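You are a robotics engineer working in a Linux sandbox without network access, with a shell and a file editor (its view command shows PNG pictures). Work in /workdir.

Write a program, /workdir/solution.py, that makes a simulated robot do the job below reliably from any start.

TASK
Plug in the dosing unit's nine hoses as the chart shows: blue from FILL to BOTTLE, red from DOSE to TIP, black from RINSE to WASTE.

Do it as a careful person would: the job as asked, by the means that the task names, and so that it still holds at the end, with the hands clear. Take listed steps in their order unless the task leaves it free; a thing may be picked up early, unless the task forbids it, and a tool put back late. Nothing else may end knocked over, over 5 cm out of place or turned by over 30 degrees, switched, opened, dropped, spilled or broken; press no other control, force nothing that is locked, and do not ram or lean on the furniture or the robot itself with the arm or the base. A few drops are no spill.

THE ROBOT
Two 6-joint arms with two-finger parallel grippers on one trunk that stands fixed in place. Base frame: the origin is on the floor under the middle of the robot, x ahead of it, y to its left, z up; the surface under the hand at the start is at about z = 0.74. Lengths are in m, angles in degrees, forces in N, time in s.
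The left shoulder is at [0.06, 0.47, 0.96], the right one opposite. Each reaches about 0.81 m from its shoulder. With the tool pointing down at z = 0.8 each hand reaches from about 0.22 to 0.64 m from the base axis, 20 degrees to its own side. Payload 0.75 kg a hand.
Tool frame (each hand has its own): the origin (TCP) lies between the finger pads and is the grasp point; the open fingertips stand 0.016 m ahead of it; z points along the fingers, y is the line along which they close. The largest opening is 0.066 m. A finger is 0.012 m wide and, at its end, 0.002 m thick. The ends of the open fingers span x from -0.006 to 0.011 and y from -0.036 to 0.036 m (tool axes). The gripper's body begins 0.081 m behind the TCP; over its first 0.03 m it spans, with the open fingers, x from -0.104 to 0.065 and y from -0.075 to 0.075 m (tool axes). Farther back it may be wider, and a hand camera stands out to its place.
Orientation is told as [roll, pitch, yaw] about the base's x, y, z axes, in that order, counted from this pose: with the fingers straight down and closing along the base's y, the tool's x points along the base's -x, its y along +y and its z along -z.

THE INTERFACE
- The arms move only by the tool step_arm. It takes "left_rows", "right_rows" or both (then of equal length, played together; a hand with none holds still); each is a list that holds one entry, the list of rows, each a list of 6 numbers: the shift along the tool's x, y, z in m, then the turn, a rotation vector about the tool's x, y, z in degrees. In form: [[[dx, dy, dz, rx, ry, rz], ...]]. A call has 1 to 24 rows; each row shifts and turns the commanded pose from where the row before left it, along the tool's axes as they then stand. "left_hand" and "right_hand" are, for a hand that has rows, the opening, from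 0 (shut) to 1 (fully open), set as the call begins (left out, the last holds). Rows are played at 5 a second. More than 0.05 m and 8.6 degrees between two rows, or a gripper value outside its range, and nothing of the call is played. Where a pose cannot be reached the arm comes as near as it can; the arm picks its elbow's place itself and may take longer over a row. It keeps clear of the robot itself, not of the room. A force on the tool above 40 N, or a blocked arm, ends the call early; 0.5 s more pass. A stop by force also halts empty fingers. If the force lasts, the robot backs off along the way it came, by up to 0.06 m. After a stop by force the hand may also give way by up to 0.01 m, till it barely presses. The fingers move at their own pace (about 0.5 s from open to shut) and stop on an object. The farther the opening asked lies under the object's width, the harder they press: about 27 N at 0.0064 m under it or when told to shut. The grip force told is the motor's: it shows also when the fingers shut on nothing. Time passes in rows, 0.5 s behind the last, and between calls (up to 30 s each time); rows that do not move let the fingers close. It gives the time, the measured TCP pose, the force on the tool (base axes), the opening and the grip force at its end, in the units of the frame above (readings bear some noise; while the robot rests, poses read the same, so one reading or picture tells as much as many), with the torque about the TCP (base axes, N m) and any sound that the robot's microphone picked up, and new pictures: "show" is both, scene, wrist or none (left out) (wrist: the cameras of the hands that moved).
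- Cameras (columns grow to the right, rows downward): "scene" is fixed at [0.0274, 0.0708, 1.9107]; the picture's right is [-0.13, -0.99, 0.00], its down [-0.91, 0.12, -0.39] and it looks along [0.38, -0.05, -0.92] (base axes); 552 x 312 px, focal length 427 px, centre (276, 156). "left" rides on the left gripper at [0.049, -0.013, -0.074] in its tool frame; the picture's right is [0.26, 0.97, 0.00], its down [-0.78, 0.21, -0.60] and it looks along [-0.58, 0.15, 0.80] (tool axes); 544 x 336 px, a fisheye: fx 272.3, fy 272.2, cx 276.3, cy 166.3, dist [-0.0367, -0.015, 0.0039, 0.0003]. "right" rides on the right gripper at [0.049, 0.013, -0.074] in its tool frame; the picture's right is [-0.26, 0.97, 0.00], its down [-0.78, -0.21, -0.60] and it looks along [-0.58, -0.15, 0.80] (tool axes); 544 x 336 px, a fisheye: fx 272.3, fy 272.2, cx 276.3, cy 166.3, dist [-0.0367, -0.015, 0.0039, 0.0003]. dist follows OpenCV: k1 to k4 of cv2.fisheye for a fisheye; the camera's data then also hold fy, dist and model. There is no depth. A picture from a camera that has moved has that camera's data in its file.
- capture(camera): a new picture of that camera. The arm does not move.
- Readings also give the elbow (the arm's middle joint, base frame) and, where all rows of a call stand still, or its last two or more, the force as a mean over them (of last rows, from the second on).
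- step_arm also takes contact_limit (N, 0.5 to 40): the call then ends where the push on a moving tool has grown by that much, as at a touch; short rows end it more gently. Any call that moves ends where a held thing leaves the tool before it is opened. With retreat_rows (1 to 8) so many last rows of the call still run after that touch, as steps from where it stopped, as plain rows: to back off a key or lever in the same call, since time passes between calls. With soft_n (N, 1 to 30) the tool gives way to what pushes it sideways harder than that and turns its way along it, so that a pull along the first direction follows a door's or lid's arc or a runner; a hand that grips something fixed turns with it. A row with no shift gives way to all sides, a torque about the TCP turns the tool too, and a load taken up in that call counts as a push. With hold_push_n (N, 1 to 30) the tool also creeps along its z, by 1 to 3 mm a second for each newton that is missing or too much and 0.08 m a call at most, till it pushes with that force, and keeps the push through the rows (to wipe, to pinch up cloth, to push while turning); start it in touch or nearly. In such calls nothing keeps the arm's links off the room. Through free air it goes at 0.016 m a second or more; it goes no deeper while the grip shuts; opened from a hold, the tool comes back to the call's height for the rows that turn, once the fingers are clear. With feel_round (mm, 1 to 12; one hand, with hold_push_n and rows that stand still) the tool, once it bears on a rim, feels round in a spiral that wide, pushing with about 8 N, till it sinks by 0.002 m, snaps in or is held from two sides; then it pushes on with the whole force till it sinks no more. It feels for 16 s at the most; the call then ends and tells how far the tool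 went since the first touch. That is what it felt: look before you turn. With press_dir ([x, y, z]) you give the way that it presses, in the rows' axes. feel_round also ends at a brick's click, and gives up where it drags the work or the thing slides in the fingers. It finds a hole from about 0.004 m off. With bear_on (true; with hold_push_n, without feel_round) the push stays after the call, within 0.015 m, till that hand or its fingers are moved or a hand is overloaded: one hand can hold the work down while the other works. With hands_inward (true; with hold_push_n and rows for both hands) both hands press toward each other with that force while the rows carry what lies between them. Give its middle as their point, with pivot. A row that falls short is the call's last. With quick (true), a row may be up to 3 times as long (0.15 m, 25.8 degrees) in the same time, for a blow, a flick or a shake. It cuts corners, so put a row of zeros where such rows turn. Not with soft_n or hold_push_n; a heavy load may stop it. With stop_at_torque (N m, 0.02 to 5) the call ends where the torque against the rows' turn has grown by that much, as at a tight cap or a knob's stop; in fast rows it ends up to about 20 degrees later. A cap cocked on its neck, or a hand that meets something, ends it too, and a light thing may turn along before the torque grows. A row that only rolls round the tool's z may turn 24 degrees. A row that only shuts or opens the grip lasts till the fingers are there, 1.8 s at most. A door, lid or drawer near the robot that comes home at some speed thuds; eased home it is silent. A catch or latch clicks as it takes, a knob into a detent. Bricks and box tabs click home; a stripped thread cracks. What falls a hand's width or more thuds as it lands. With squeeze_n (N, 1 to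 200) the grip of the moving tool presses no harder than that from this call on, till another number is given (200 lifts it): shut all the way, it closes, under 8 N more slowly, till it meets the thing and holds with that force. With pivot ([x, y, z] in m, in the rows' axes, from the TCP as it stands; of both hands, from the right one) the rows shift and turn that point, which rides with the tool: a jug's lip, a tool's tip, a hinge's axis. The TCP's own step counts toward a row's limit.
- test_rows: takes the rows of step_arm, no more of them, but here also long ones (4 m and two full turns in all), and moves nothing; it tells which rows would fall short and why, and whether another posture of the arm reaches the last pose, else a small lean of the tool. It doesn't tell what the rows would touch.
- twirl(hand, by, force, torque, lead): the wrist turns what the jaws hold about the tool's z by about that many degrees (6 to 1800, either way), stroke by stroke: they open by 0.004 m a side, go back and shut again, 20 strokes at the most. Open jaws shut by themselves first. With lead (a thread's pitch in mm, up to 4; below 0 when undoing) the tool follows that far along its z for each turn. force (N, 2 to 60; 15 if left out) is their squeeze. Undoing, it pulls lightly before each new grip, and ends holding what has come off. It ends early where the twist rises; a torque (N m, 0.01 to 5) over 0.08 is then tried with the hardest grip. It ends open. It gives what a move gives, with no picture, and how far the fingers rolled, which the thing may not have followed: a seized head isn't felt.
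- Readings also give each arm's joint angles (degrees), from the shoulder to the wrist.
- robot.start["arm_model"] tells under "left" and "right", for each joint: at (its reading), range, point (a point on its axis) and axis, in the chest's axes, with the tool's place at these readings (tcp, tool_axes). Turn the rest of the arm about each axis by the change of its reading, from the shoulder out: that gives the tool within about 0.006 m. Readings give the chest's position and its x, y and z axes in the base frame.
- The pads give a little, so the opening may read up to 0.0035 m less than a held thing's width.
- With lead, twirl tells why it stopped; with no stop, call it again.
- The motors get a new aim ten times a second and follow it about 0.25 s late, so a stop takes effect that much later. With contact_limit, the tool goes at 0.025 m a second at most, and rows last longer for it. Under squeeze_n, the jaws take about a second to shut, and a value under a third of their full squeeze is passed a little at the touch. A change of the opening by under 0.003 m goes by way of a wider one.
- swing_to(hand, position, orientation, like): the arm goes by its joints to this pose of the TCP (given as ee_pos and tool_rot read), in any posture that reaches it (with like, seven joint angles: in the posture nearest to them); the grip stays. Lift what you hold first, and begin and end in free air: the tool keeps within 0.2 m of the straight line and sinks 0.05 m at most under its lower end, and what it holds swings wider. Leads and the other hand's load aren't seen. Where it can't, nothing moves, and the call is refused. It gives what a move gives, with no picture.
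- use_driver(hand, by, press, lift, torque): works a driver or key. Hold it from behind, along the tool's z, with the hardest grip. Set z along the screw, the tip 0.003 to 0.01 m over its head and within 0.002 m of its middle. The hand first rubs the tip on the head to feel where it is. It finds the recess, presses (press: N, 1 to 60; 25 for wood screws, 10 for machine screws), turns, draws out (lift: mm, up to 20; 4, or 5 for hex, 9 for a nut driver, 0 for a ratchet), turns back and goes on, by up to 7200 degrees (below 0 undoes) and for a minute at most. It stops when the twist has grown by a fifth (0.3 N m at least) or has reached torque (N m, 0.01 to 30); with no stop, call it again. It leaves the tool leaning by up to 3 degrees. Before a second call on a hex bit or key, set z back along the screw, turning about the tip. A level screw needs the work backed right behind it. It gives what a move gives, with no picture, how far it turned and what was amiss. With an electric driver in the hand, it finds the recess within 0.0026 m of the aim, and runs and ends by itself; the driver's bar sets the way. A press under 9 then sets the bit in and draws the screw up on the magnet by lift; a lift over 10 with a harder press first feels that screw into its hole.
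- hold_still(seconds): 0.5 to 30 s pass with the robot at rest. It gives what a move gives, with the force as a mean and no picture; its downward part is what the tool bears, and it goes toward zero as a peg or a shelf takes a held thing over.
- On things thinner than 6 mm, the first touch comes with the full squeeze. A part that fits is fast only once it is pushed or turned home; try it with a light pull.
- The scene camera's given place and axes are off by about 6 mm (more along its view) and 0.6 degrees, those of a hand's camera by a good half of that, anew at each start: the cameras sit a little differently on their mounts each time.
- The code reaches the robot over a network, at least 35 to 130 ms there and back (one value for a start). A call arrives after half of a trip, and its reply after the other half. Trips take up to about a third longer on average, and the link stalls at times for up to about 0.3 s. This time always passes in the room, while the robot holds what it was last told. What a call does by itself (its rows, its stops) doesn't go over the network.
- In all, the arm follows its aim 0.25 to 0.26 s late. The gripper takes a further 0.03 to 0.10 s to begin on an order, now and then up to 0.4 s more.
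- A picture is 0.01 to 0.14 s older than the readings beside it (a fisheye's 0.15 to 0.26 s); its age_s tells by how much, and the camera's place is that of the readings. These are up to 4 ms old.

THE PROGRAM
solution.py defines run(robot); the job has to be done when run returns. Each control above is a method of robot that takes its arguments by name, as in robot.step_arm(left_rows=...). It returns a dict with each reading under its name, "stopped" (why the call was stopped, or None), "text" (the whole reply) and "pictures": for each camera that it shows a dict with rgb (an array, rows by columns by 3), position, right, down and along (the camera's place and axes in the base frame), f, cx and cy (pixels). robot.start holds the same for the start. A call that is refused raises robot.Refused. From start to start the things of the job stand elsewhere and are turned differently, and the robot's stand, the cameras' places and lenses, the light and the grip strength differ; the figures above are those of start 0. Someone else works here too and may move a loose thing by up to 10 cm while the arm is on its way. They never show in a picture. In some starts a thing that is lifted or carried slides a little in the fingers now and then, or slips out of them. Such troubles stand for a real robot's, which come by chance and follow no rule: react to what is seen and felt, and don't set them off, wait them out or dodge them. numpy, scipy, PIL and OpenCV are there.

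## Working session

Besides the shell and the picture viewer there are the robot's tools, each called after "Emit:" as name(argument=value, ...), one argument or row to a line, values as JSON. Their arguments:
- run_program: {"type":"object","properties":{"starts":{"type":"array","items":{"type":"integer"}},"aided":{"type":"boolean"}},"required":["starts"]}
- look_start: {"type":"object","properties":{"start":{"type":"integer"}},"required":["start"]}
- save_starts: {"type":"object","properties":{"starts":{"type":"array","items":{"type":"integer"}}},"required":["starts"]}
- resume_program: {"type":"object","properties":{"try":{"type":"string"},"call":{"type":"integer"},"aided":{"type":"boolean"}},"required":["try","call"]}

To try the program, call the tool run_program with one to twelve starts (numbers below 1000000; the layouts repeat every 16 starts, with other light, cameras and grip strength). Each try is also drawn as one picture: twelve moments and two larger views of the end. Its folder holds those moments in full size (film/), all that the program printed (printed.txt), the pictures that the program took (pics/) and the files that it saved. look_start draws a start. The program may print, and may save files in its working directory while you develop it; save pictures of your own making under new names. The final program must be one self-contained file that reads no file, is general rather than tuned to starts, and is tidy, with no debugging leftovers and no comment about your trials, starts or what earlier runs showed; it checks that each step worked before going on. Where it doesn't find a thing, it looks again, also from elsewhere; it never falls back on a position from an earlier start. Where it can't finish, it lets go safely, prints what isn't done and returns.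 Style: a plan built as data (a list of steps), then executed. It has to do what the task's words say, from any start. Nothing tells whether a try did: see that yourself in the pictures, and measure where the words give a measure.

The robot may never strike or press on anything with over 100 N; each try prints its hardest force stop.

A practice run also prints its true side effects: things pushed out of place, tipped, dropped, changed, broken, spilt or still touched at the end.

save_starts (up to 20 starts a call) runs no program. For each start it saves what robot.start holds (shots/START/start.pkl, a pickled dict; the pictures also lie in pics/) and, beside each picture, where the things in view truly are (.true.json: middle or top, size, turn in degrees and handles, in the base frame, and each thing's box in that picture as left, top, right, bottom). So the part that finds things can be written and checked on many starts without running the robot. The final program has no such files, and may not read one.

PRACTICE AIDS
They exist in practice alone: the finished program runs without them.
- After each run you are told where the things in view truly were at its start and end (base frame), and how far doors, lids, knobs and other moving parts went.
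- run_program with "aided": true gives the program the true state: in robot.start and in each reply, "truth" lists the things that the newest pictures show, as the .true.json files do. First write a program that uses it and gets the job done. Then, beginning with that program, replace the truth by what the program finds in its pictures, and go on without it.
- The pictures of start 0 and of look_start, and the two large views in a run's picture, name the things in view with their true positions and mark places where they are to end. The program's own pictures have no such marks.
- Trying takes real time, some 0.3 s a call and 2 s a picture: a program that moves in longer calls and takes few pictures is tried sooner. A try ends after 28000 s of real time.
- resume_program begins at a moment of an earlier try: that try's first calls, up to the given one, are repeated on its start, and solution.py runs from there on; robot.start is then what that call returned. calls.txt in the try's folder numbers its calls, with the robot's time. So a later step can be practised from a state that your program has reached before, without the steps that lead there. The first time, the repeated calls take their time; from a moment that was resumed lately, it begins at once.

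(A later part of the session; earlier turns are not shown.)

```bash
cd /workdir && cat src/f_job.py
```

```text
# ---------------------------------------------------------------- the job

# Where on the table the unit is searched for.
GUESSES = [(0.45, 0.0), (0.45, -0.11), (0.45, 0.11), (0.53, 0.0)]
# Poses of the right hand before the unit (place; yaw, tilt and roll in degrees) to sight the rings from.
FIRST_LOOKS = [([-0.16, -0.04, 0.2], 15, 30, 0), ([-0.14, -0.09, 0.22], 25, 30, 0)]
SIGHTINGS = [([-0.09, -0.1, 0.13], 0, 10, 0), ([-0.07, -0.15, 0.06], 35, 15, -15), ([-0.06, -0.04, 0.06], -25, 20, 15),
             ([-0.04, -0.12, 0.035], 0, 25, 0), ([0.0, -0.12, 0.11], -10, 0, 20), ([-0.1, -0.25, 0.14], 50, 25, 0)]
STATIONS = [(-0.13, 0.1), (-0.13, 0.25), (0.1, 0.26), (0.1, 0.42), (-0.13, 0.42)]
MORE_STATIONS = [(-0.13, -0.06), (-0.04, 0.2), (0.18, 0.33), (-0.02, 0.34), (-0.19, 0.3)]
# Ways to take a plug, the best first: cost, twist, lean and roll of the hand in degrees.
HOLDS = sorted((abs(twist) / 25 + abs(lean) / 25 + abs(roll) / 5, twist, lean, roll)
               for twist, lean, roll in product((0, 6, -6, 12, -12, 20, -20, 28, -28), (0, -7, 7), (0, 7, -7))
               if abs(twist) < 15 or not roll)
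HELD_GAP, NARROW = (0.0095, 0.0147), 0.022
RUN_UP = 0.022
CARRY = 0.255
ATTEMPTS, ROUNDS = 3, 4


@dataclass
class Step:
    """One plug to seat. A lower socket takes a loose hose, an upper one that hose's free end."""
    hand: Hand
    colour: str
    socket: int
    partner: int
    fan: float

    @property
    def upper(self):
        return self.socket > 8

    @property
    def lower(self):
        return min(self.socket, self.partner)

    def __str__(self):
        name = ("BOTTLE", "TIP", "WASTE", "FILL", "DOSE", "RINSE")[COLOURS.index(self.colour) + 3 * self.upper]
        return f"{self.colour} hose into {MODULES[self.socket % 9 // 3]} {name}"


@dataclass
class Grasp:
    plug: Plug
    course: np.ndarray
    hold: np.ndarray
    gap: float
    cost: float

    @property
    def pose(self):
        return self.plug.pose @ self.hold

    @property
    def hover(self):
        return self.plug.pose @ shifted(self.hold, [-0.035, 0, 0.065])


def hold_on(twist, tilt, roll, gap):
    """The tool's pose in a lying plug's frame, with its lowest fingertip just off the table."""
    hold = tool_pose([0, 0, 0], twist, tilt, roll)
    lift = -carried(hold, finger_points(gap)[:4])[:, 2].min() - 0.006
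    return shifted(hold, -hold[:3, 2] * lift / -hold[2, 2])


def beside(plug, other):
    """How far a plug lies from another and from the last stretch of that one's hose; both are poses."""
    along, across, _ = carried(inverse(other), plug[:3, 3])
    return np.hypot(along - np.clip(along, -0.12, NOSE), across)


def unrolled(held):
    """A plug's pose in the tool's frame, with its y along the line of the fingers' closing."""
    level = held.copy()
    level[:3, 2] = direction(np.cross(held[:3, 0], Y))
    level[:3, 1] = np.cross(level[:3, 2], held[:3, 0])
    return level


class Job:
    def __init__(self, robot):
        self.robot = robot
        arms = [Arm(robot, side) for side in ("left", "right")]
        self.calibration = Calibration(arms)
        self.hands = [Hand(arm, self.calibration) for arm in arms]
        self.bench = Bench()
        self.chart, self.partners, self.seated, self.laid = {}, {}, {}, {}
        self.hints = []
        self.busy = self.held = None

    # ------------------------------------------------------------ getting ready

    def prepare(self):
        for hand in self.hands:
            hand.arm.swing(hand.park_pose)
        for hand in self.hands:
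            self.busy = hand
            self.calibrate(hand)
            for x, y in STATIONS:
                self.look(hand, hand.view([x, y * hand.sign, LYING], 0.26))
            hand.park()
        self.busy = None
        if len(self.chart) < len(MODULES):
            raise Trouble("the chart could not be read")

    def sight(self, hand, camera, spread, least):
        """Adds a picture with so many points on rings to the calibration, and reads what it shows of the chart."""
        fit = track_rings(camera, range(len(SOCKETS)), (0.014, 0.005), spread)
        if fit is None or len(fit.fun) < least:
            return False
        self.calibration.add(hand.arm, camera, fit)
        self.calibration.update()
        for module in set(range(len(MODULES))) - set(self.chart):
            reading = read_chart(camera.nudged(fit.x), module)
            if reading:
                self.chart[module] = reading
        return True

    def find(self, hand):
        """Looks from one place after another till the rings are in sight."""
        arm, known = hand.arm, self.calibration.unit
        guesses = [known] * (known is not None) + [frame([x, y, TABLE + SOCKET_HEIGHT]) for x, y in GUESSES]
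        mount = fit_mount(arm, self.robot.start["pictures"][arm.side])
        for pose in filter(arm.reaches, [guess @ hand.mirrored(*look) for guess in guesses for look in FIRST_LOOKS]):
            camera = arm.move(pose, gap=FULL_GAP, look=True)
            mount, unit = mount or fit_mount(arm, camera.picture), find_unit(camera)
            _say("first look", mount is not None, None if unit is None else unit[:3, 3] * 1000)
            if mount is None or unit is None:
                continue
            self.calibration.mounts[arm], arm.mount = mount, mount[0]
            self.calibration.unit = unit if known is None else known
            if self.sight(hand, camera.seen_from(unit), (0.02, 0.06), 80):
                return
        raise Trouble("the unit was not found")

    def calibrate(self, hand):
        self.find(hand)
        arm, seen = hand.arm, 0
        for pose in (hand.mirrored(*look) for look in SIGHTINGS):
            if hand.allows(pose, FULL_GAP):
                seen += self.sight(hand, hand.go(pose, look=True), (0.01, 0.04), 20)
        _say("calibrated", arm.side, seen, arm.offsets / DEG, self.calibration.unit[:3, 3] * 1000, self.calibration.fit.cost, self.chart.keys())
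        if seen < 3:
            raise Trouble("the sockets were not seen well enough")

    def screens(self):
        """Boxes round the seated plugs and the finished loops."""
        boxes = [SOCKETS[k] + [[-0.036, -0.01, -0.01], [0, 0.01, 0.01]] for k in self.seated]
        for k in self.seated:
            if k < 9 and self.partners[k] in self.seated:
                low, high = sorted(SOCKETS[[k, self.partners[k]], 1])
                boxes.append(np.array([[-0.105, low - 0.012, -0.015], [0.0, high + 0.012, 0.06]]))
        return boxes

    def look(self, hand, pose):
        if pose is None:
            return None
        camera = hand.travel(pose, look=True)
        self.bench.update(camera, hand.tool, FULL_GAP, self.screens())
        _keep("look", side=hand.arm.side, pose=camera.pose, tool=hand.tool, seated=self.screens(), plugs=[(p.colour, p.pose, p.score) for p in self.bench.plugs])
        return camera

    def plan(self):
        """The middle module first. In each, the lower sockets from the side that the hoses are laid to;
        then the upper ones the other way round, so that each hose is lifted from the top."""
        steps = []
        for module, hand in product((1, 2, 0), self.hands):
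            pairs = [(3 * module + lower, 9 + 3 * module + upper, colour)
                     for colour, (lower, upper) in self.chart[module].items() if self.hand_for(module, colour) is hand]
            pairs.sort(key=lambda pair: hand.sign * pair[0])
            fans = np.array([92, 76, 60] if module != 1 else [78, 62, 50]) * DEG
            steps += [Step(hand, colour, lower, upper, fan) for (lower, upper, colour), fan in zip(pairs, fans)]
            steps += [Step(hand, colour, upper, lower, 70 * DEG) for lower, upper, colour in reversed(pairs)]
        return steps

    def hand_for(self, module, colour):
        """Each outer module has its own hand; the middle one that with more hose of the colour."""
        if module == 1:
            length = self.bench.maps[colour] > 0.5
            ends = sum(np.sign(plug.place[1]) for plug, _ in self.bench.hoses(colour))
            return self.hands[int(ends + 2 * np.sign(self.bench.points[length, 1]).mean() < 0)]
        return self.hands[module // 2]

    # ------------------------------------------------------------ picking up

    def candidates(self, step):
        """The plugs that would do for a step, with their hoses' courses."""
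        tied = {k: self.bench.hose_to(colour, k) for k, colour in self.seated.items()
                if colour == step.colour and self.partners[k] not in self.seated}
        if step.partner in tied:
            return [tied[step.partner]] if tied[step.partner] else []
        return [(plug, course) for plug, course in self.bench.hoses(step.colour)
                if not any(hose and hose[0] is plug for hose in tied.values())]

    def lookouts(self, step):
        """Poses from which to search for a step's plug, the likeliest first."""
        hand = step.hand
        if step.partner in self.seated:
            socket = SOCKETS[step.partner]
            laid = self.laid.get(step.partner, frame(socket + hand.sign * Y))[:3, 3] - socket
            first = (np.arctan2(abs(laid[1]), -laid[0]) + 65 * DEG) / 2
            for angle in first + np.array([0, -30, 30, -60, -90]) * DEG:
                place = [-0.15 * np.cos(angle), socket[1] + 0.15 * hand.sign * np.sin(angle), LYING]
                yield hand.view(place, 0.24, hand.sign * (np.pi - angle))
        for x, y in STATIONS + MORE_STATIONS:
            yield hand.view([x, y * hand.sign, LYING], 0.26)

    def keeps_off(self, pose, gap):
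        """Whether the fingers' ends stay out of the seated plugs and the finished loops."""
        return not self.seated or box_distance(carried(pose, finger_points(gap)[:16]), np.array(self.screens())).min() > 0

    def grasp_of(self, hand, plug, course, tied):
        """The best way to take a plug, or None. A tied hose must not be twisted on the way in."""
        room, doubt = self.bench.room(plug.pose, plug.colour), self.bench.doubt(plug)
        wide = float(np.clip(2 * (room - 0.0045), NARROW, 0.032))
        base = 1 - plug.score + 3 * max(0.02 - room, 0) / 0.02 + 10 * max(abs(plug.place[1]) - 0.42, 0) + doubt
        if doubt and base > 2.5:
            return None
        # A loose hose near the front of the unit goes first, as it would be in the way later.
        base += 0 if tied else 5 * norm(course[:, :2] + 0.1 * X[:2]).min()
        for cost, twist, lean, roll in HOLDS:
            gap = NARROW if roll else max(wide, NARROW + 0.0004 * (abs(twist) - 10))
            hold = hold_on(twist * DEG, (20 + lean) * DEG - plug.pitch, roll * DEG, gap)
            grasp = Grasp(plug, course, hold, gap, base + cost)
            if not (hand.margin(grasp.pose) > 1.5 * DEG and hand.allows(grasp.pose, gap)
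                    and hand.allows(grasp.hover, FULL_GAP) and self.keeps_off(grasp.pose, gap)):
                continue
            winding = hand.winding(grasp.pose)
            if abs(winding - hand.winding(grasp.hover)) < 1 and not (tied and abs(winding) > 200 * DEG):
                return grasp
        return None

    def approach(self, step):
        """Hovers over the plug for a step, once a picture from there has shown that it can be taken."""
        hand, target = step.hand, None
        lookouts = (pose for pose in self.lookouts(step) if pose is not None)
        while self.hints:
            self.look(hand, hand.view([*self.hints.pop()[:2], LYING], 0.24))
        for _ in range(22):
            grasps = [self.grasp_of(hand, *hose, step.partner in self.seated) for hose in self.candidates(step)]
            grasps = sorted((grasp for grasp in grasps if grasp and hand.gets_to(grasp.hover)), key=lambda grasp: grasp.cost)
            here = [grasp for grasp in grasps if target and grasp.plug.is_like(target.plug)
                    and grasp.cost < grasps[0].cost + 0.6]
            if here and abs(hand.winding(here[0].pose) - hand.winding(hand.tool)) < 30 * DEG:
                return here[0]
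            target = next(iter(here + grasps), None)
            pose = target.hover if target else next(lookouts, None)
            if pose is None:
                break
            _say("hover", target.plug.place * 1000, heading(target.plug.pose) / DEG, "pitch", target.plug.pitch / DEG, "cost", target.cost, "gap", target.gap * 1000) if target else _say("search")
            self.look(hand, pose)
        raise Missing(f"no {step.colour} plug lies where it can be taken")

    def relocate(self, camera, plug):
        """Finds a lying plug again from close by."""
        score, pose, roll = search_plug(camera, plug.colour, plug.pose, lattice(0.008, 0.005, 0, step=0.0007),
                                        lying_turns((0, 4, -4, 8, -8), (0, 6, 12, 18)), True)
        pose = fit_plug(camera, plug.colour, pose, roll, LYING_SPREAD, True)
        _say("  relocate", difference(plug.pose, pose)[:3] * 1000, difference(plug.pose, pose)[3:] / DEG, score)
        _keep("plug", pose=camera.pose, colour=plug.colour, plug=pose, roll=roll, prior=plug.pose)
        if score < 0.17:
            raise Trouble("the plug is no longer where it lay")
        plug.set(pose)

    def straddle(self, hand, grasp):
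        """Sets the fingertips on the table to both sides of a plug. The touch tells the table's true height."""
        above = shifted(grasp.pose, 0.016 * Z)
        camera = hand.go(shifted(above, 0.015 * Z), above, pace=0.6, gap=grasp.gap, look=True)
        self.relocate(camera, grasp.plug)
        if grasp.plug.pitch > 5 * DEG:
            grasp = self.grasp_of(hand, grasp.plug, grasp.course, False) or grasp
            hand.go(shifted(grasp.pose, 0.016 * Z), pace=0.4, gap=grasp.gap)
        for _ in range(3):
            hand.settle(shifted(grasp.pose, 0.013 * Z), 0.0015, 3)
            hand.go(shifted(grasp.pose, 0.002 * Z), pace=0.2)
            hand.touch()
            rise, sight = hand.tool[2, 3] - grasp.pose[2, 3], grasp.plug.place - camera.eye
            grasp.plug.pose = shifted(grasp.plug.pose, sight * min(rise, 0.0015) / sight[2])
            miss = carried(inverse(grasp.plug.pose), hand.tool[:3, 3]) - grasp.hold[:3, 3]
            _say("  down", rise * 1000, miss * 1000, hand.arm.force)
            if rise > 0.004:
                break
            if -0.005 < miss[0] < 0.0035 and abs(miss[1]) < 0.005:
                return
            hand.go(shifted(hand.tool, 0.013 * Z), pace=0.3)
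        raise Trouble("the fingers did not get round the plug")

    def pick(self, hand, grasp):
        """Takes a plug and lifts it a little; gives its pose in the tool's frame."""
        self.bench.plugs.remove(grasp.plug)
        self.bench.misses.append(grasp.plug.place)
        self.straddle(hand, grasp)
        hand.arm.grip(0.0)
        self.check_grip(hand)
        held = inverse(hand.tool) @ grasp.plug.pose @ tipped(grasp.plug.pitch)
        held[1, 3], held[1, 0] = 0, 0
< truncated lines 298-381 >
...rt, arc[0], CARRY) if hub else []), arc[0]])
        hand.go(*hand.first_clear(routes, HELD_GAP[1]), pace=0.7)
        self.laid[step.socket] = rest
        return arc[1:] + [shifted(before, [-0.005, 0, 0.03])]

    def carry_tied(self, step, held, before):
        """The way for the free plug of a seated hose: round in a bow, over the other hoses."""
        hand, start, grip = step.hand, step.hand.tool, inverse(held)
        lower, upper, winding = SOCKETS[step.partner], SOCKETS[step.socket], hand.winding(start)
        side = np.sign(winding if abs(winding) > np.pi / 2 else start[1, 3] - lower[1])
        bow = [frame([-0.065, lower[1] + 0.14 * side, 0.05], np.clip(winding, -50 * DEG, 50 * DEG) * Z) @ grip,
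               frame([-0.04, upper[1] + 0.05 * side, 0.088], np.clip(winding, -15 * DEG, 15 * DEG) * Z) @ grip]
        bow = [pose for pose in bow if hand.allows(pose, HELD_GAP[1])] + [shifted(before, [-0.01, 0, 0.025])]
        lifts = [[], [shifted(start, [-0.01, 0, 0.04])], [shifted(start, [-0.03, 0.02 * side, 0.06])]]
        return hand.first_clear([lift + bow for lift in lifts], HELD_GAP[1])

    # ------------------------------------------------------------ plugging in

    def align(self, step, camera):
        """Corrects the unit's place from the rings in a picture and measures the plug again."""
        hand = step.hand
        near = [k for k in range(len(SOCKETS)) if k not in self.seated and norm(SOCKETS[k] - SOCKETS[step.socket]) < 0.13]
        camera = camera.at(hand.fix @ camera.pose)
        fit = track_rings(camera, near, (), (0.0007, 0.003))
        _keep("align", side=hand.arm.side, pose=camera.pose, near=near, socket=step.socket, x=None if fit is None else fit.x)
        if fit is not None:
            hand.fix = camera.pose @ inverse(camera.nudged(fit.x).pose)
        _say("  align", None if fit is None else len(fit.fun) - 6, (carried(hand.fix, SOCKETS[step.socket]) - SOCKETS[step.socket]) * 1000)
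        return self.in_hand(hand, camera, step.colour)

    def steer(self, hand, mouth, nose):
        """Leads the nose (a point of the tool) up to a socket's mouth; whether it stands well before it."""
        for depth, gain in ((-0.0095, 1.0), (-0.007, 0.8), (-0.0045, 0.7), (-0.0025, 0.6)):
            miss = mouth + depth * X - carried(hand.tool, nose)
            _say("    steer", (carried(hand.tool, nose) - mouth) * 1000)
            if miss[0] > 0.0005:
                hand.creep(miss * [1, gain, gain], X)
        _say("    steer", (carried(hand.tool, nose) - mouth) * 1000)
        return norm((mouth - carried(hand.tool, nose))[1:]) < 0.0015

    def push(self, hand, mouth, nose):
        """Pushes the nose along the socket's axis, harder while it sticks; whether it snapped in."""
        arm, start = hand.arm, hand.tool
        lead, force, snaps = arm.aim - arm.reading, 0.0, arm.heard("snap")
        line = (mouth + carried(start, nose)) / 2
        depths = [(carried(start, nose) - mouth)[0]]
        while force <= 15 and depths[-1] < HOME_DEPTH + 0.005 and self.holds(hand):
            snapped = arm.heard("snap") > snaps
            goal = [mouth[0] + depths[-1] + 0.0015, *line[1:]]
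            try:
                hand.press(shifted(start, goal - carried(start, nose)), lead, nose, (force + snapped) * X)
            except Trouble as trouble:
                _say("    push stopped", trouble)
                break
            depths.append((carried(hand.tool, nose) - mouth)[0])
            _say("    push", force, (carried(hand.tool, nose) - mouth) * 1000, difference(start, hand.tool)[3:] / DEG, arm.force, arm.gap * 1000, arm.heard("snap") - snaps)
            on_face = force > 7 and depths[-1] < min(0.002, depths[-4] + 0.001)
            if snapped or on_face:
                break
            force += 0.0 if depths[-1] > depths[-2] + 0.001 else 1.5
        return arm.heard("snap") > snaps

    def insert(self, step, route):
        hand, mouth = step.hand, SOCKETS[step.socket]
        camera = hand.go(*route, pace=0.6, look=True)
        asides, sight = [0.0, 0.0013, -0.0013], direction(mouth - camera.eye)
        for _ in range(7):
            held = self.align(step, camera)
            entry = self.entry(hand, step.socket, held) @ inverse(held)
            camera = hand.go(seat(step.socket, -RUN_UP) @ entry, seat(step.socket, -0.012) @ entry, pace=0.2, look=True)
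            nose = carried(self.align(step, camera), NOSE * X)
            if self.steer(hand, mouth + asides[0] * Z, nose):
                aside = asides.pop(0)
                if self.push(hand, mouth + aside * Z, nose):
                    _keep("home", side=hand.arm.side, tool=hand.tool, nose=nose, socket=step.socket)
                    return
                hand.relax()
                # Where the nose met the face tells how far along the line of sight it was misjudged.
                stall = (carried(hand.tool, nose) - mouth)[0]
                if aside == 0:
                    asides.insert(0, np.clip(stall * sight[2] / sight[0], -0.0018, 0.0022))
            camera = hand.go(shifted(hand.tool, (mouth[0] - RUN_UP - carried(hand.tool, nose)[0]) * X), pace=0.15, look=True)
            if not asides:
                break
        raise Trouble("the plug would not go in")

    def release(self, step):
        hand = step.hand
        self.seated[step.socket] = step.colour
        self.laid.pop(step.partner, None)
        if step.partner not in self.seated:
            self.bench.expect(step.colour, SOCKETS[step.socket])
        hand.relax()
        hand.arm.grip(0.025)
        clear = hand.tool @ frame(-0.022 * Z)
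        hand.go(clear, hand.above(shifted(clear, [-0.013, 0, 0.03]), 0), pace=0.4)
        hand.resync()
        _say("  seated", hand.arm.sounds[-2:])

    def connect(self, step):
        hand = step.hand
        grasp = self.approach(step)
        held = self.pick(hand, grasp)
        before = seat(step.socket, -RUN_UP) @ self.entry(hand, step.socket, held) @ inverse(held)
        if step.partner in self.seated:
            route = self.carry_tied(step, held, before)
        else:
            route = self.carry_loose(step, grasp, held, before)
        self.insert(step, route + [before])
        self.release(step)

    def places_on(self, step):
        """Where a hose for a step lies open: the hose, the pose there, and how far that is from its plug."""
        hoses, tied = self.candidates(step), step.partner in self.seated
        if tied and not hoses:
            hoses = [self.bench.hose_from(step.colour, step.partner)]
        for plug, course in hoses:
            if plug.score > 0.55 and not self.bench.doubt(plug):
                yield (plug, course), plug.pose, 0.0
            for index in range(3, 12 if tied else 24):
                along = course[index - 1] - course[index + 1]
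                if self.bench.at(self.bench.maps[step.colour], course[index - 2:index + 5]).mean() > 0.55:
                    yield (plug, course), frame(course[index], np.arctan2(along[1], along[0]) * Z), BODY + 0.006 * index

    def pinch_for(self, step, rest):
        """Any way at all to take a hose for a step: the hose, and the poses to take it and to leave it."""
        hand, options = step.hand, []
        for hose, place, back in self.places_on(step):
            if self.bench.room(place, step.colour) > 0.014:
                options += [(back / 0.05 + abs(twist) / 30 + abs(tilt) / 30 + abs(roll) / 8, hose, place, back,
                             np.radians([twist + flip, tilt, roll]))
                            for flip, twist, tilt, roll in product((0, 180), (0, 15, -15), (0, 15, -15, 30),
                                                                   (0,) if back else (0, 8, -8, 15, -15))]
        for _, hose, place, back, angles in sorted(options, key=lambda option: option[0]):
            hold = hold_on(*angles, NARROW)
            pinch, down = place @ hold, rest @ frame([-back, 0, 0.008]) @ hold
            if (hand.allows(pinch, NARROW) and self.keeps_off(pinch, NARROW)
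                    and hand.allows(down, NARROW) and self.keeps_off(down, NARROW)
                    and abs(hand.winding(down) - hand.winding(pinch)) < np.pi
                    and hand.allows(raised(pinch, 0.05), FULL_GAP) and hand.gets_to(raised(pinch, 0.05))):
                return hose, pinch, down
        self.bench.misses.clear()
        raise Missing(f"no {step.colour} hose lies where it can be taken")

    def draw_out(self, step):
        """Moves a hose whose plug cannot be taken for plugging in, so that this plug lies where there is room."""
        hand, (_, rest) = step.hand, self.landing(step)
        hose, pinch, down = self.pinch_for(step, rest)
        for _ in range(3):
            self.look(hand, raised(pinch, 0.05))
            hose, pinch, down = self.pinch_for(step, rest)
            if norm(pinch[:2, 3] - hand.tool[:2, 3]) < 0.025:
                break
        _say("draw out", pinch[:3, 3] * 1000, facing(pinch) / DEG, pinch[:3, 2], down[:3, 3] * 1000, facing(down) / DEG)
        hand.travel(raised(pinch, 0.05))
        hand.arm.grip(NARROW)
        hand.go(shifted(pinch, 0.013 * Z), pace=0.5)
        hand.settle(shifted(pinch, 0.013 * Z), 0.0015, 3)
        hand.go(shifted(pinch, 0.002 * Z), pace=0.2)
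        hand.touch()
        hand.arm.grip(0.001)
        _say("  pinched", hand.arm.gap * 1000)
        if not 0.002 < hand.arm.gap < HELD_GAP[1]:
            raise Trouble("the fingers did not get the hose")
        heights = (0.02, 0.05) if step.partner in self.seated else (0.1, 0.14)
        routes = [[hand.above(pinch, height), hand.above(down, height), down] for height in heights]
        hand.go(*hand.first_clear(routes, NARROW), pace=0.5)
        self.bench.forget(*hose)
        self.let_go(step)

    def put_down(self, step):
        """Lays the held plug on the table: below the hand, or where there is room if that is at the unit."""
        hand, tool = step.hand, step.hand.tool
        place, route = frame([*tool[:2, 3], LYING], facing(tool) * Z), []
        if box_distance(tool[:3, 3], UNIT_BOXES) < 0.05:
            hand.go(shifted(tool, -0.025 * X), pace=0.15)
            place, route = self.landing(step)[1], [raised(shifted(tool, -0.06 * X), 0.05)]
        down = shifted(place @ hold_on(0, 20 * DEG, 0, NARROW), 0.007 * Z)
        hand.go(*hand.first_clear([route + [raised(down, 0.03), down]], HELD_GAP[1]), pace=0.5)

    def let_go(self, step):
        """Opens the hand, takes it up into free air, and notes where to look for what it held."""
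        hand = step.hand
        with suppress(Trouble):
            hand.relax()
            hand.arm.grip(max(hand.arm.gap, 0.026))
        if step.socket not in self.seated and hand.tool[2, 3] < TRAVEL:
            self.hints.append(hand.tool[:3, 3])
        self.bench.expect(step.colour, hand.tool[:3, 3])
        for lift in ([0, 0, 0.02], [-0.02, 0, 0.02], [0.02, 0, 0.02]):
            with suppress(Trouble):
                hand.go(hand.above(shifted(hand.tool, lift), 0.05), pace=0.4)
                hand.resync()
                return

    def recover(self, step):
        """Lays down whatever the hand holds."""
        if step.socket not in self.seated:
            self.laid.pop(step.socket, None)
            with suppress(Trouble):
                step.hand.relax()
                if self.holds(step.hand):
                    self.put_down(step)
        self.let_go(step)

    # ------------------------------------------------------------ the whole

    def employ(self, hand):
        """Only one hand at a time is over the table's middle."""
        if self.busy not in (None, hand):
            self.busy.park()
        self.busy = hand

    def inspect(self):
        """Looks at each module and strikes the sockets that show no plug off the list."""
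        for module, hand in zip(range(len(MODULES)), (0, 0, 1)):
            hand, middle = self.hands[hand], (SOCKETS[3 * module + 1] + SOCKETS[3 * module + 10]) / 2
            self.employ(hand)
            pose = hand.view(middle, 0.17, -hand.sign * 10 * DEG, (12, 20, 5))
            if pose is None:
                continue
            camera = hand.travel(pose, look=True)
            _keep("inspect", side=hand.arm.side, pose=camera.pose, seated=dict(self.seated), module=module)
            for k in range(len(SOCKETS)):
                match = ring_match(camera, grid(SOCKETS[k], Y, Z, 0.013, 0.013, 0.0005), 0.0005, k > 8).max()
                _say("inspect", k, float(match), k in self.seated) if k % 9 // 3 == module else 0
                if match > 0.8 and k in self.seated:
                    self.bench.expect(self.seated.pop(k), SOCKETS[k])

    def attempt(self, step, last_resort):
        self.employ(step.hand)
        _say("=====", step, step.hand.arm.side)
        action = self.connect
        for _ in range(ATTEMPTS + last_resort):
            try:
                action(step)
                action = self.connect
            except Missing as trouble:
                _say("TROUBLE", trouble)
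                print(f"{step}: {trouble}")
                if not last_resort or action == self.draw_out:
                    return
                action = self.draw_out
            except Trouble as trouble:
                _say("TROUBLE", trouble)
                print(f"{step}: {trouble}")
                self.recover(step)
                action = self.connect
            finally:
                step.hand.fix = np.eye(4)
            if step.socket in self.seated:
                return

    def execute(self, steps):
        """Works through the steps. One that fails gets another turn after the others of its row of sockets."""
        self.partners = {a: b for step in steps for a, b in ((step.socket, step.partner), (step.partner, step.socket))}
        rows = [list(row) for _, row in groupby(steps, key=lambda step: (step.socket // 3, step.hand))]
        for _ in range(ROUNDS):
            for row in rows:
                for last_resort, step in product((False, True), row):
                    if step.socket not in self.seated and (step.partner in self.seated or not step.upper):
                        self.attempt(step, last_resort)
            self.inspect()
            if len(self.seated) == len(steps):
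                return


def run(robot):
    job, steps = Job(robot), []
    try:
        job.prepare()
        steps = job.plan()[:_STEPS]
        _say("plan", [(s.socket, s.colour, s.hand.arm.side[0]) for s in job.plan()], [(p.colour, round(p.place[1], 2)) for c in COLOURS for p, _ in job.bench.hoses(c)])
        job.execute(steps)
    except Trouble as trouble:
        _say("GAVE UP", trouble)
        print(f"Stopped: {trouble}")
    with suppress(Trouble):
        job.employ(None)
    left = [str(step) for step in steps if step.socket not in job.seated]
    print("Not done: " + (", ".join(left) or "all hoses") if left or not steps else "All nine hoses are plugged in.")
```

```bash
cd /workdir && sed -n 290,385p src/f_job.py
```

```text
        """Takes a plug and lifts it a little; gives its pose in the tool's frame."""
        self.bench.plugs.remove(grasp.plug)
        self.bench.misses.append(grasp.plug.place)
        self.straddle(hand, grasp)
        hand.arm.grip(0.0)
        self.check_grip(hand)
        held = inverse(hand.tool) @ grasp.plug.pose @ tipped(grasp.plug.pitch)
        held[1, 3], held[1, 0] = 0, 0
        held[:3, 0] = direction(held[:3, 0])
        self.held = unrolled(held)
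        self.bench.forget(grasp.plug, grasp.course)
        held = self.in_hand(hand, hand.go(shifted(hand.tool, 0.03 * Z), pace=0.4, look=True), grasp.plug.colour, True)
        self.bench.misses.pop()
        return held

    def holds(self, hand):
        return HELD_GAP[0] < hand.arm.gap < HELD_GAP[1]

    def check_grip(self, hand):
        if not self.holds(hand):
            raise Trouble(f"the {hand.arm.side} hand does not hold a plug")

    def in_hand(self, hand, camera, colour, fresh=False):
        """Measures how the plug sits between the fingers: on its corners or its flats, and if it has slid."""
        self.check_grip(hand)
        camera, gap = camera.at(hand.arm.mount), hand.arm.gap
        rolls = np.radians([0] if gap > 0.0127 else [30] if gap < 0.0118 else [-17, 17])
        turns = [(frame(turn=pitch * DEG * Y), roll, (pitch / 160) ** 2)
                 for pitch in sorted(range(-24, 25, 4), key=abs) for roll in rolls]
        shifts = lattice(0.009, 0, 0.006, step=0.0005)
        shifts = shifts[carried(self.held, shifts)[:, 2] < 0.018]
        prices = (norm(shifts / [0.048, 1, 0.024])) ** 2
        wide = search_plug(camera, colour, self.held, shifts, turns, True, prices)
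        near = search_plug(camera, colour, self.held, lattice(0.004 * fresh, 0, 0, step=0.0005), turns[:len(rolls)], True)
        slid = wide[0] > near[0] + (0.04 if fresh else 0.07)
        score, start, roll = wide if slid else near
        spread = (0.001, 0.0002, 0.0007 if slid or fresh else 0.0004, 0.1, 0.04, 0.005)
        fitted = fit_plug(camera, colour, start, roll, spread, True)
        _say("  held", fitted[:3, 3] * 1000, "off", difference(self.held, fitted) * ([1000] * 3 + [57.3] * 3), "scores", near[0], wide[0], "SLID" * int(slid), gap * 1000)
        _keep("held", side=hand.arm.side, pose=camera.pose, colour=colour, plug=fitted, prior=self.held, roll=roll)
        if slid and score < 0.18:
            raise Trouble("the plug has shifted in the fingers")
        if slid or fresh:
            self.held = unrolled(fitted)
        return unrolled(fitted)

    # ------------------------------------------------------------ carrying

    def landing(self, step):
        """Where best to set down the free plug of a hose in a lower socket, and the pose that it springs back to."""
        hand, options = step.hand, []
        for angle in np.arange(48, 101, 4) * DEG:
            chord = 0.235 - 0.017 * angle ** 2
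            place = seat(step.lower, HOME_DEPTH)[:3, 3] + [-chord * np.cos(angle), hand.sign * chord * np.sin(angle), LYING]
            rest = frame(place - [0.066 * (angle - 44 * DEG), 0.026 * hand.sign, 0], hand.sign * (np.pi - 1.36 * angle) * Z)
            if box_distance(place, UNIT_BOXES) < 0.045:
                continue
            cost = abs(angle - step.fan) / (20 * DEG) + self.bench.crowding(rest[:3, 3]) + self.bench.crowding(place) / 4
            cost += sum(3 * np.exp(-(min(beside(rest, other), beside(other, rest)) / 0.025) ** 2)
                        for socket, other in self.laid.items() if socket != step.lower)
            for turn in (0, 12 * DEG):
                pose = rest @ hold_on(-hand.sign * turn, 20 * DEG, 0, 0.03)
                cost += 0 if hand.allows(pose, 0.03) and abs(hand.winding(pose)) < 200 * DEG else 1
            options.append((cost, angle, place, rest))
        _say("landing", min(options)[0], min(options)[1] / DEG, min(options)[3][:3, 3] * 1000, np.array([o[0] for o in options]))
        return min(options)[2:]

    def entry(self, hand, socket, held):
        """The turn of the plug about its axis that leaves the arm most room at a socket."""
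        options = []
        for roll in np.array([0, 8, -8, 16, -16, 24, -24]) * DEG:
            poses = [seat(socket, depth) @ frame(turn=roll * X) @ inverse(held) for depth in (-0.015, HOME_DEPTH)]
            if hand.clearance(poses[1], HELD_GAP[1]) > 0.001:
                options.append((min(*map(hand.margin, poses), 10 * DEG) - 0.3 * abs(roll), roll))
        if not options or max(options)[0] < -8 * DEG:
            raise Trouble("the plug sits too askew in the fingers")
        return frame(turn=max(options)[1] * X)

    def carry_loose(self, step, grasp, held, before):
        """Lifts a hose clear, sets its free plug down beside the unit and leads the held one in."""
        hand, start, grip = step.hand, step.hand.tool, inverse(held)
        landing, rest = self.landing(step)
        inward = direction((before[:3, 3] - 0.03 * X - landing) * [1, 1, 0])
        yaw = np.arctan2(inward[1], inward[0])
        arc = [frame(landing + radius * (np.cos(rise * DEG) * inward + np.sin(rise * DEG) * Z), share * yaw * Z) @ grip
               for radius, rise, share in ((0.262, 78, 1), (0.218, 68, 1), (0.214, 50, 0.9), (0.205, 32, 0.5))]
        routes = []
        for share, hub in product((0.4, 0.2, 0, -0.2), (False, True)):
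            place = start[:3, 3] + share * (grasp.course[-1] - grasp.plug.place)
            place[1:] = np.clip(place[1], -0.42, 0.42), CARRY
            top = hand.above(shifted(start, place - start[:3, 3]), CARRY)
            routes.append([top, *(hand.hubs(start, arc[0], CARRY) if hub else []), arc[0]])
        hand.go(*hand.first_clear(routes, HELD_GAP[1]), pace=0.7)
        self.laid[step.socket] = rest
        return arc[1:] + [shifted(before, [-0.005, 0, 0.03])]
```

```bash
cd /workdir && cat src/d_plugs.py
```

```text
# ---------------------------------------------------------------- plugs and hoses

# A plug's frame: origin in the middle of its hexagonal body, x toward the metal nose, z up.
BODY, CORNER, NOSE, NOSE_RADIUS, SLEEVE, SLEEVE_RADII = 0.012, 0.00693, 0.0215, 0.0026, 0.021, (0.004, 0.003)
HOSE, HOME_DEPTH = 0.24, 0.0085
LYING = 0.006 - SOCKET_HEIGHT
CORNERS = np.array([[0, np.cos(a), np.sin(a)] for a in np.arange(7) * np.pi / 3]) * CORNER
FLATS = direction(CORNERS[:-1] + CORNERS[1:])
# Kinds of edges: the outline across and along the plug, that of the nose, and inner edges across and along.
END, SIDE, METAL, CREASE, RIDGE = range(5)
LYING_SPREAD = (0.003, 0.003, 1e-5, 0.05, 0.02, 0.1)
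CELL = 0.0015


def seat(socket, depth):
    """The pose of a plug whose nose is so deep in a socket."""
    return frame(SOCKETS[socket] + (depth - NOSE) * X)


def plug_outline(eye, roll=0.0):
    """A plug's edges as seen from a point in its frame: points, tangents, outward ways and kinds."""
    rolled = frame(turn=roll * X)[:3, :3]
    edges, eye = [], eye @ rolled
    facing = ((eye - CORNERS[:-1]) * FLATS).sum(1) > 0
    for i in range(6):
        if facing[i] or facing[i - 1]:
            kind = RIDGE if facing[i] and facing[i - 1] else SIDE
            edges.append((CORNERS[i] - BODY * X, CORNERS[i] + BODY * X, CORNERS[i], 8, kind))
        for end in (X, -X):
            cap = end @ eye > BODY
            if facing[i] or cap:
                edges.append((CORNERS[i] + BODY * end, CORNERS[i + 1] + BODY * end, FLATS[i] if cap else end, 3,
                              CREASE if cap and facing[i] else END))
    across = direction(np.cross(X, eye))
    for side in (across, -across):
        edges.append((SLEEVE_RADII[0] * side - BODY * X, SLEEVE_RADII[1] * side - SLEEVE * X, side, 4, SIDE))
        edges.append((NOSE_RADIUS * side + BODY * X, NOSE_RADIUS * side + (NOSE - 0.002) * X, side, 4, METAL))
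    ahead = direction(np.cross(eye, across))
    for angle in (-0.7, 0, 0.7):
        way = np.cos(angle) * ahead + np.sin(angle) * across
        place, along = (NOSE - 0.002) * X + 0.0022 * way, 0.0008 * direction(np.cross(way, eye))
        edges.append((place - along, place + along, way, 1, METAL))
    top = direction(eye * [0, 1, 1])
    for angle in np.linspace(-1.2, 1.2, 5):
        way = np.cos(angle) * top + np.sin(angle) * across
        place, along = SLEEVE_RADII[1] * way - SLEEVE * X, 0.0009 * np.cross(X, way)
        edges.append((place - along, place + along, way, 1, CREASE))
    rows = [(a + (0.05 + 0.9 * (k + 0.5) / count) * (b - a), (b - a) / count, direction(outward), kind)
            for a, b, outward, count, kind in edges for k in range(count)]
    points, tangents, outward, kinds = map(np.array, zip(*rows))
    sight = points[:, None] + direction(eye - points)[:, None] * np.linspace(-0.02, 0.02, 41)[:, None]
    along, radius = sight[..., 0], norm(sight[..., 1:])
    in_body = (np.abs(along) < BODY) & ((sight @ FLATS.T).max(-1) < 0.0063)
    in_ends = np.where(along > 0, (along < NOSE) & (radius < NOSE_RADIUS + 0.0005), radius < SLEEVE_RADII[0])
    in_ends &= np.abs(along) > BODY
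    hidden = np.where(kinds == METAL, in_body[:, 21:].any(1),
                      np.where(points[:, 0] < -BODY - 1e-6, in_body.any(1), in_ends[:, 21:].any(1)))
    return *(vectors[~hidden] @ rolled.T for vectors in (points, tangents, outward)), kinds[~hidden]


def lattice(*reaches, step=0.001):
    """All points with coordinates up to these reaches either way."""
    spans = [np.arange(-round(reach / step), round(reach / step) + 1) * step for reach in reaches]
    return np.stack(np.meshgrid(*spans), -1).reshape(-1, len(reaches))


def search_plug(camera, colour, pose, shifts, turns, close, prices=0.0):
    """Tries a plug's outline at each shift and turn (a pose, a roll and a price): the best score, pose and roll."""
    best, usual = (-9, pose, 0.0), None
    for turn, roll, price in turns:
        seen = camera.seen_from(pose @ turn)
        points, tangents, outward, kinds = plug_outline(seen.eye, roll)
        middles, normals = seen.edge_normals(points, tangents, outward)
        weights = np.take((1, 0.35, 1, 1, 0.35) if close else (1, 1, 3, 0, 0), kinds)
        lengths = norm(seen.project(points + tangents) - middles) * weights
        usual = usual or lengths.sum()
        pixels = seen.project(points + (shifts @ turn[:3, :3])[:, None])
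        own, light = (-(sample(camera.slopes(name, 1.2), pixels) * normals).sum(-1) for name in (colour, "light"))
        support = np.tanh(edge_strength(kinds, own, light, colour, close) / 0.05)
        if close:
            support -= 0.6 * sample(camera.clutter(), pixels)
        scores = support @ lengths / (usual if close else lengths.sum()) - prices - price
        if scores.max() > best[0]:
            best = scores.max(), pose @ frame(shifts[scores.argmax()]) @ turn, roll
    return best


def edge_strength(kinds, own, light, colour, close):
    """Picks the contrast that each kind of edge shows. From close by a black plug mirrors its surroundings."""
    outline = np.abs(own) if close and colour == "black" else own
    return np.choose(kinds, [outline, outline, np.abs(light) if close else 0.83 * light, np.abs(light), np.abs(light)])


def fit_plug(camera, colour, pose, roll, spread, close):
    """Refines a plug's pose on its edges; spread tells how far it may be off along and about its axes."""
    change, prior = np.zeros(6), np.diag(1 / np.square(spread))
    for reach in (3, 2, 1.5):
        seen = camera.seen_from(pose @ frame(change[:3], change[3:]))
        points, tangents, outward, kinds = plug_outline(seen.eye, roll)
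        pixels, normals = seen.edge_normals(points, tangents, outward)
        own, light = (fall_profiles(camera.layer(name), pixels, normals, reach) for name in (colour, "light"))
        offsets, strength = peak(edge_strength(kinds[:, None], own, light, colour, close))
        slopes = np.array([((seen.project(carried(frame(step[:3], step[3:]), points)) - pixels) * normals).sum(1)
                           for step in 1e-5 * np.eye(6)]).T / 1e-5
        wanted = offsets / 2 + slopes @ change
        for _ in range(5):
            weighted = slopes.T * (strength > 0.02) / (0.5 + (wanted - slopes @ change) ** 2 * 2 / reach)
            change = np.linalg.solve(weighted @ slopes + prior, weighted @ wanted)
    return pose @ frame(change[:3], change[3:])


def tipped(pitch):
    """A plug's pose over the place where it would lie flat, when its hose holds its tail up."""
    return frame(BODY * np.sin(pitch) * Z, pitch * Y)


def lying_turns(yaws, pitches):
    """The ways in which a plug may lie, for search_plug; angles in degrees."""
    return [(frame(turn=yaw * DEG * Z) @ tipped(pitch * DEG), roll * DEG, pitch / 500)
            for pitch in pitches for yaw in yaws for roll in ((0, 30) if pitch else (0,))]


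def behind_fingers(eye, points, gap):
    """Which points a finger hides from the eye (all in the tool's frame)."""
    hidden = False
    for side in (1, -1):
        inner, outer = (FINGER_EDGES[k] * [1, side, 1] + side * (gap - FULL_GAP) / 2 * Y for k in (0, 2))
        core, within = (inner[1] + outer[1]) / 2 - eye, True
        for a, b in (inner, outer):
            normal = direction(np.cross(a - eye, b - eye))
            within = within & (direction(points - eye) @ normal * np.sign(core @ normal) > -0.03)
        hidden = hidden | within
    return hidden


def behind_boxes(eye, points, boxes):
    hidden = np.zeros(points.shape[:-1], bool)
    steepness = 1 / (points - eye + 1e-9)
    for box in boxes:
        first, second = (box[0] - eye) * steepness, (box[1] - eye) * steepness
        enter, leave = np.minimum(first, second).max(-1), np.maximum(first, second).min(-1)
        hidden |= (enter < leave) & (enter < 1) & (leave > 0)
    return hidden


def disc(radius):
    return cv2.getStructuringElement(cv2.MORPH_ELLIPSE, (2 * round(radius / CELL) + 1,) * 2)


@dataclass(eq=False)
class Plug:
    """A plug on the table: its pose as if it lay flat, and how far it is tipped from there."""
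    colour: str
    score: float
    distance: float
    pose: np.ndarray = None
    pitch: float = 0.0

    def set(self, pose):
        self.pose = frame([*pose[:2, 3], LYING], heading(pose) * Z)
        self.pitch = float(np.arcsin(-pose[2, 0]).clip(0))
        return self

    @property
    def place(self):
        return self.pose[:3, 3]

    def is_like(self, other):
        along, across, _ = np.abs(carried(inverse(self.pose), other.place))
        return self.colour == other.colour and along < 0.02 and across < 0.009


class Bench:
    """What lies on the table (in the unit's frame), kept up from the newest pictures."""

    def __init__(self):
        xs, ys = (np.arange(low, high, CELL) for low, high in BENCH.T)
        self.points = np.stack(np.meshgrid(xs, ys, [LYING - 0.002], indexing="ij"), -1)[:, :, 0]
        self.maps = {colour: np.zeros(self.points.shape[:2], np.float32) for colour in COLOURS}
        self.seen = {colour: np.zeros(self.points.shape[:2], bool) for colour in COLOURS}
        self.plugs, self.misses = [], []

    @staticmethod
    def cells(points):
        """Column and row of points in the maps."""
        return (np.asarray(points)[..., 1::-1] - BENCH[0, ::-1]) / CELL

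    def at(self, image, points):
        on_table = ((points[..., :2] > BENCH[0]) & (points[..., :2] < BENCH[1])).all(-1)
        return sample(image, self.cells(points).reshape(-1, 1, 2)).reshape(on_table.shape) * on_table

    def update(self, camera, tool, gap, screens):
        """Takes in a picture; screens are boxes that hide the table."""
        near = norm(self.points - camera.eye) < min(0.42, 2 * (camera.eye[2] - LYING))
        points = self.points[near]
        pixels = camera.project(points)
        into_tool = inverse(tool)
        shown, by_unit = np.zeros_like(near), np.zeros_like(near)
        by_unit[near] = behind_boxes(camera.eye, points, UNIT_BOXES + [[-0.004], [0.004]])
        shown[near] = (camera.shows(pixels, 6) & ~by_unit[near] & ~behind_boxes(camera.eye, points, screens)
                       & ~behind_fingers(carried(into_tool, camera.eye), carried(into_tool, points), gap))
        if shown.sum() < 2000:
            return
        everywhere = np.zeros(near.shape + (2,), np.float32)
        everywhere[near] = pixels
        light = sample(camera.layer("light"), everywhere)
        usual, fresh = np.median(light[shown]), {}
        for colour, gain in (("blue", 190), ("red", 150)):
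            tint = sample(camera.layer(colour), everywhere)
            fresh[colour] = (tint - np.median(tint[shown])) * gain / np.exp(usual) * shown
        # The unit counts as dark, so that the shadow at its foot is not taken for a hose.
        ground = np.where(shown, np.minimum(cv2.blur(light, (3, 3)), usual + 0.15), (usual - 0.1) * ~by_unit)
        ground = cv2.morphologyEx(ground.astype(np.float32), cv2.MORPH_CLOSE, disc(0.02))
        coloured = cv2.dilate(np.maximum(fresh["blue"], fresh["red"]).clip(0), disc(0.003))
        fresh["black"] = ((ground - light - 0.1) / 0.55 - 2 * coloured) * shown
        inner = cv2.erode(np.uint8(shown), disc(0.011)).astype(np.float32)
        found, covered = [], behind_boxes(10 * Z, self.points, screens) & ~shown
        for colour in COLOURS:
            self.seen[colour][shown], self.seen[colour][covered] = True, False
            self.maps[colour][shown], self.maps[colour][covered] = fresh[colour][shown].clip(0, 1), 0
            found += self.plugs_in(camera, colour, inner)
        for old in self.plugs:
            again = [plug for plug in found if plug.is_like(old)]
            if (again and norm(old.place - again[0].place) < 0.004
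                    and old.score > again[0].score and old.distance < 0.87 * again[0].distance):
                found[found.index(again[0])] = old
            elif not again and (self.at(inner, old.place) < 0.5
                                or old.score > 0.7 and self.at(self.thickness(old.colour), old.place) > 0.55):
                found.append(old)
        self.plugs = found

    def thickness(self, colour):
        return cv2.GaussianBlur(self.maps[colour], (0, 0), 0.004 / CELL)

    def plugs_in(self, camera, colour, inner):
        """The plugs of one colour in a picture: thick ends of hoses that have a plug's outline."""
        found, evidence = [], self.maps[colour]
        thickness = self.thickness(colour) * inner
        patch = grid(np.zeros(3), X, Y, 0.018, 0.003, 0.003)
        onward = grid(0.038 * X, Y, X, 0.004, 0.008, 0.002)
        for spot in maxima(thickness, 11, 0.45 if colour == "black" else 0.62)[:12]:
            poses = [frame([*self.points[spot][:2], LYING], angle * Z) for angle in np.arange(18) * np.pi / 18]
            along = poses[np.argmax([self.at(evidence, carried(pose, patch)).sum() for pose in poses])]
            least = 0.47 if colour == "black" else 0.57
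            for pitches, reach in (((0,), 0.007), ((0, 15), 0.02)):
                options = []
                for flip in (0, np.pi):
                    score, pose, roll = search_plug(camera, colour, along @ frame(turn=flip * Z), lattice(reach, 0.007, 0),
                                                    lying_turns((0, 5, -5, 10, -10), pitches), False)
                    behind, ahead = (self.at(evidence, carried(pose, way * onward)).max(1).mean() for way in (-1, 1))
                    options.append((score - 0.3 * (1 - np.tanh(3 * (behind - ahead))), flip, pose, roll))
                score, _, pose, roll = max(options)
                if score > least or thickness[spot] + score < 0.75 or norm(pose[:3, 3] - camera.eye) > 0.22:
                    break
            _keep("candidate", colour=colour, pose=pose, score=score, thick=thickness[spot])
            if score > least:
                plug = Plug(colour, score, norm(pose[:3, 3] - camera.eye))
                found.append(plug.set(fit_plug(camera, colour, pose, roll, LYING_SPREAD, False)))
        return [plug for plug in found if not any(other.is_like(plug) and other.score > plug.score for other in found)]

    def trace(self, plug, end=None):
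        """The likeliest course of a plug's hose, free or to a given end, and how well the maps bear it out."""
        step, bends = 0.006, np.array([-14, -7, -3, 0, 3, 7, 14]) * DEG
        evidence = np.maximum(self.maps[plug.colour], np.float32(0.32) * ~self.seen[plug.colour])
        evidence = cv2.GaussianBlur(evidence, (0, 0), 0.8)
        paths = carried(plug.pose, -BODY * X)[None, None]
        headings, scores = np.array([heading(plug.pose) + np.pi]), np.zeros(1)
        for left in reversed(range(round((HOSE - BODY - SLEEVE) / step))):
            parents = np.repeat(np.arange(len(paths)), len(bends))
            headings = (headings[:, None] + bends).ravel()
            ends = paths[parents, -1] + step * np.c_[np.cos(headings), np.sin(headings), 0 * headings]
            scores = (scores[:, None] - 12 * bends ** 2).ravel() + np.tanh(2 * self.at(evidence, ends))
            short = 0 * scores if end is None else (norm(ends[:, :2] - end[:2]) - left * step - 0.03).clip(0)
            order = np.argsort(300 * short - scores)
            states = np.round(np.c_[ends[order, :2] / 0.002, headings[order] / (5 * DEG)])
            keep = order[np.sort(np.unique(states, axis=0, return_index=True)[1])[:150]]
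            paths = np.concatenate([paths[parents[keep]], ends[keep, None]], 1)
            headings, scores = headings[keep], scores[keep]
        return paths[0], np.tanh(2 * self.at(evidence, paths[0])).mean() - 10 * short[keep[0]]

    def hoses(self, colour):
        """The plugs of a colour that have a hose, each with its course."""
        traced = [(plug, *self.trace(plug)) for plug in self.plugs if plug.colour == colour]
        return [(plug, course) for plug, course, support in traced if support > 0.58]

    def hose_to(self, colour, socket):
        """The plug and course of the hose whose other end sits in a socket, or None."""
        end, best = SOCKETS[socket] - 0.034 * X, (-np.inf, None)
        for plug in self.plugs:
            if plug.colour == colour and norm(plug.place - end) < HOSE + 0.01:
                course, support = self.trace(plug, end)
                score = support - 0.15 * self.doubt(plug)
                if score > best[0] and support > max(0.5, self.trace(plug)[1] - 0.15):
                    best = score, (plug, course)
        return best[1]

    def hose_from(self, colour, socket):
        """The same from the hose's course alone, for when its free plug is not to be seen."""
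        course, _ = self.trace(Plug(colour, 0, 0).set(seat(socket, HOME_DEPTH)))
        way = direction(course[-1] - course[-3])
        plug = Plug(colour, 0, 0).set(frame(course[-1] + BODY * way, np.arctan2(way[1], way[0]) * Z))
        return plug, course[::-1]

    def doubt(self, plug):
        """How often a grip at a plug's place has failed."""
        return sum(norm(plug.place - miss) < 0.025 for miss in self.misses)

    def expect(self, colour, place):
        """Notes that a hose may now lie anywhere within its length of a place."""
        self.seen[colour] &= norm(self.points[..., :2] - place[:2]) > HOSE + 0.04

    def forget(self, plug, course):
        """Takes a hose that was lifted off the maps."""
        line = np.vstack([carried(plug.pose, NOSE * X), course, course[-1] + 6 * (course[-1] - course[-2])])
        cv2.polylines(self.maps[plug.colour], [np.int32(self.cells(line))], False, 0, round(0.022 / CELL))
        self.plugs = [other for other in self.plugs if other.colour != plug.colour
                      or min(norm(other.place - plug.place) - 0.01, norm(other.place - line[-1]) - 0.035) > 0]

    def room(self, pose, colour):
        """How far the table is free to both sides of a place on a hose; 0 if another lies across."""
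        over = carried(pose, lattice(0.009, 0.006, 0, step=0.003))
        if any((self.at(self.maps[other], over) > 0.6).sum() > 2 for other in COLOURS if other != colour):
            return 0.0
        room, sides = 0.03, np.arange(0.009, 0.03, 0.001)
        for way, other in product((Y, -Y), COLOURS):
            beside = carried(pose, lattice(0.012, 0, 0, step=0.003)[:, None] + sides[:, None] * way)
            taken = self.at(self.maps[other], beside) > 0.5
            if other == colour:
                taken &= (np.cumsum(~taken, 1) > 0) | (sides > 0.019)
            room = sides[taken.any(0)].min(initial=room)
        return room

    def crowding(self, place):
        """How much lies close round a place."""
        offsets = lattice(0.045, 0.045, 0, step=0.003)
        weights = np.exp(-(norm(offsets) / 0.025) ** 2)
        return sum(self.at(evidence, place + offsets) @ weights for evidence in self.maps.values()) / 30
```

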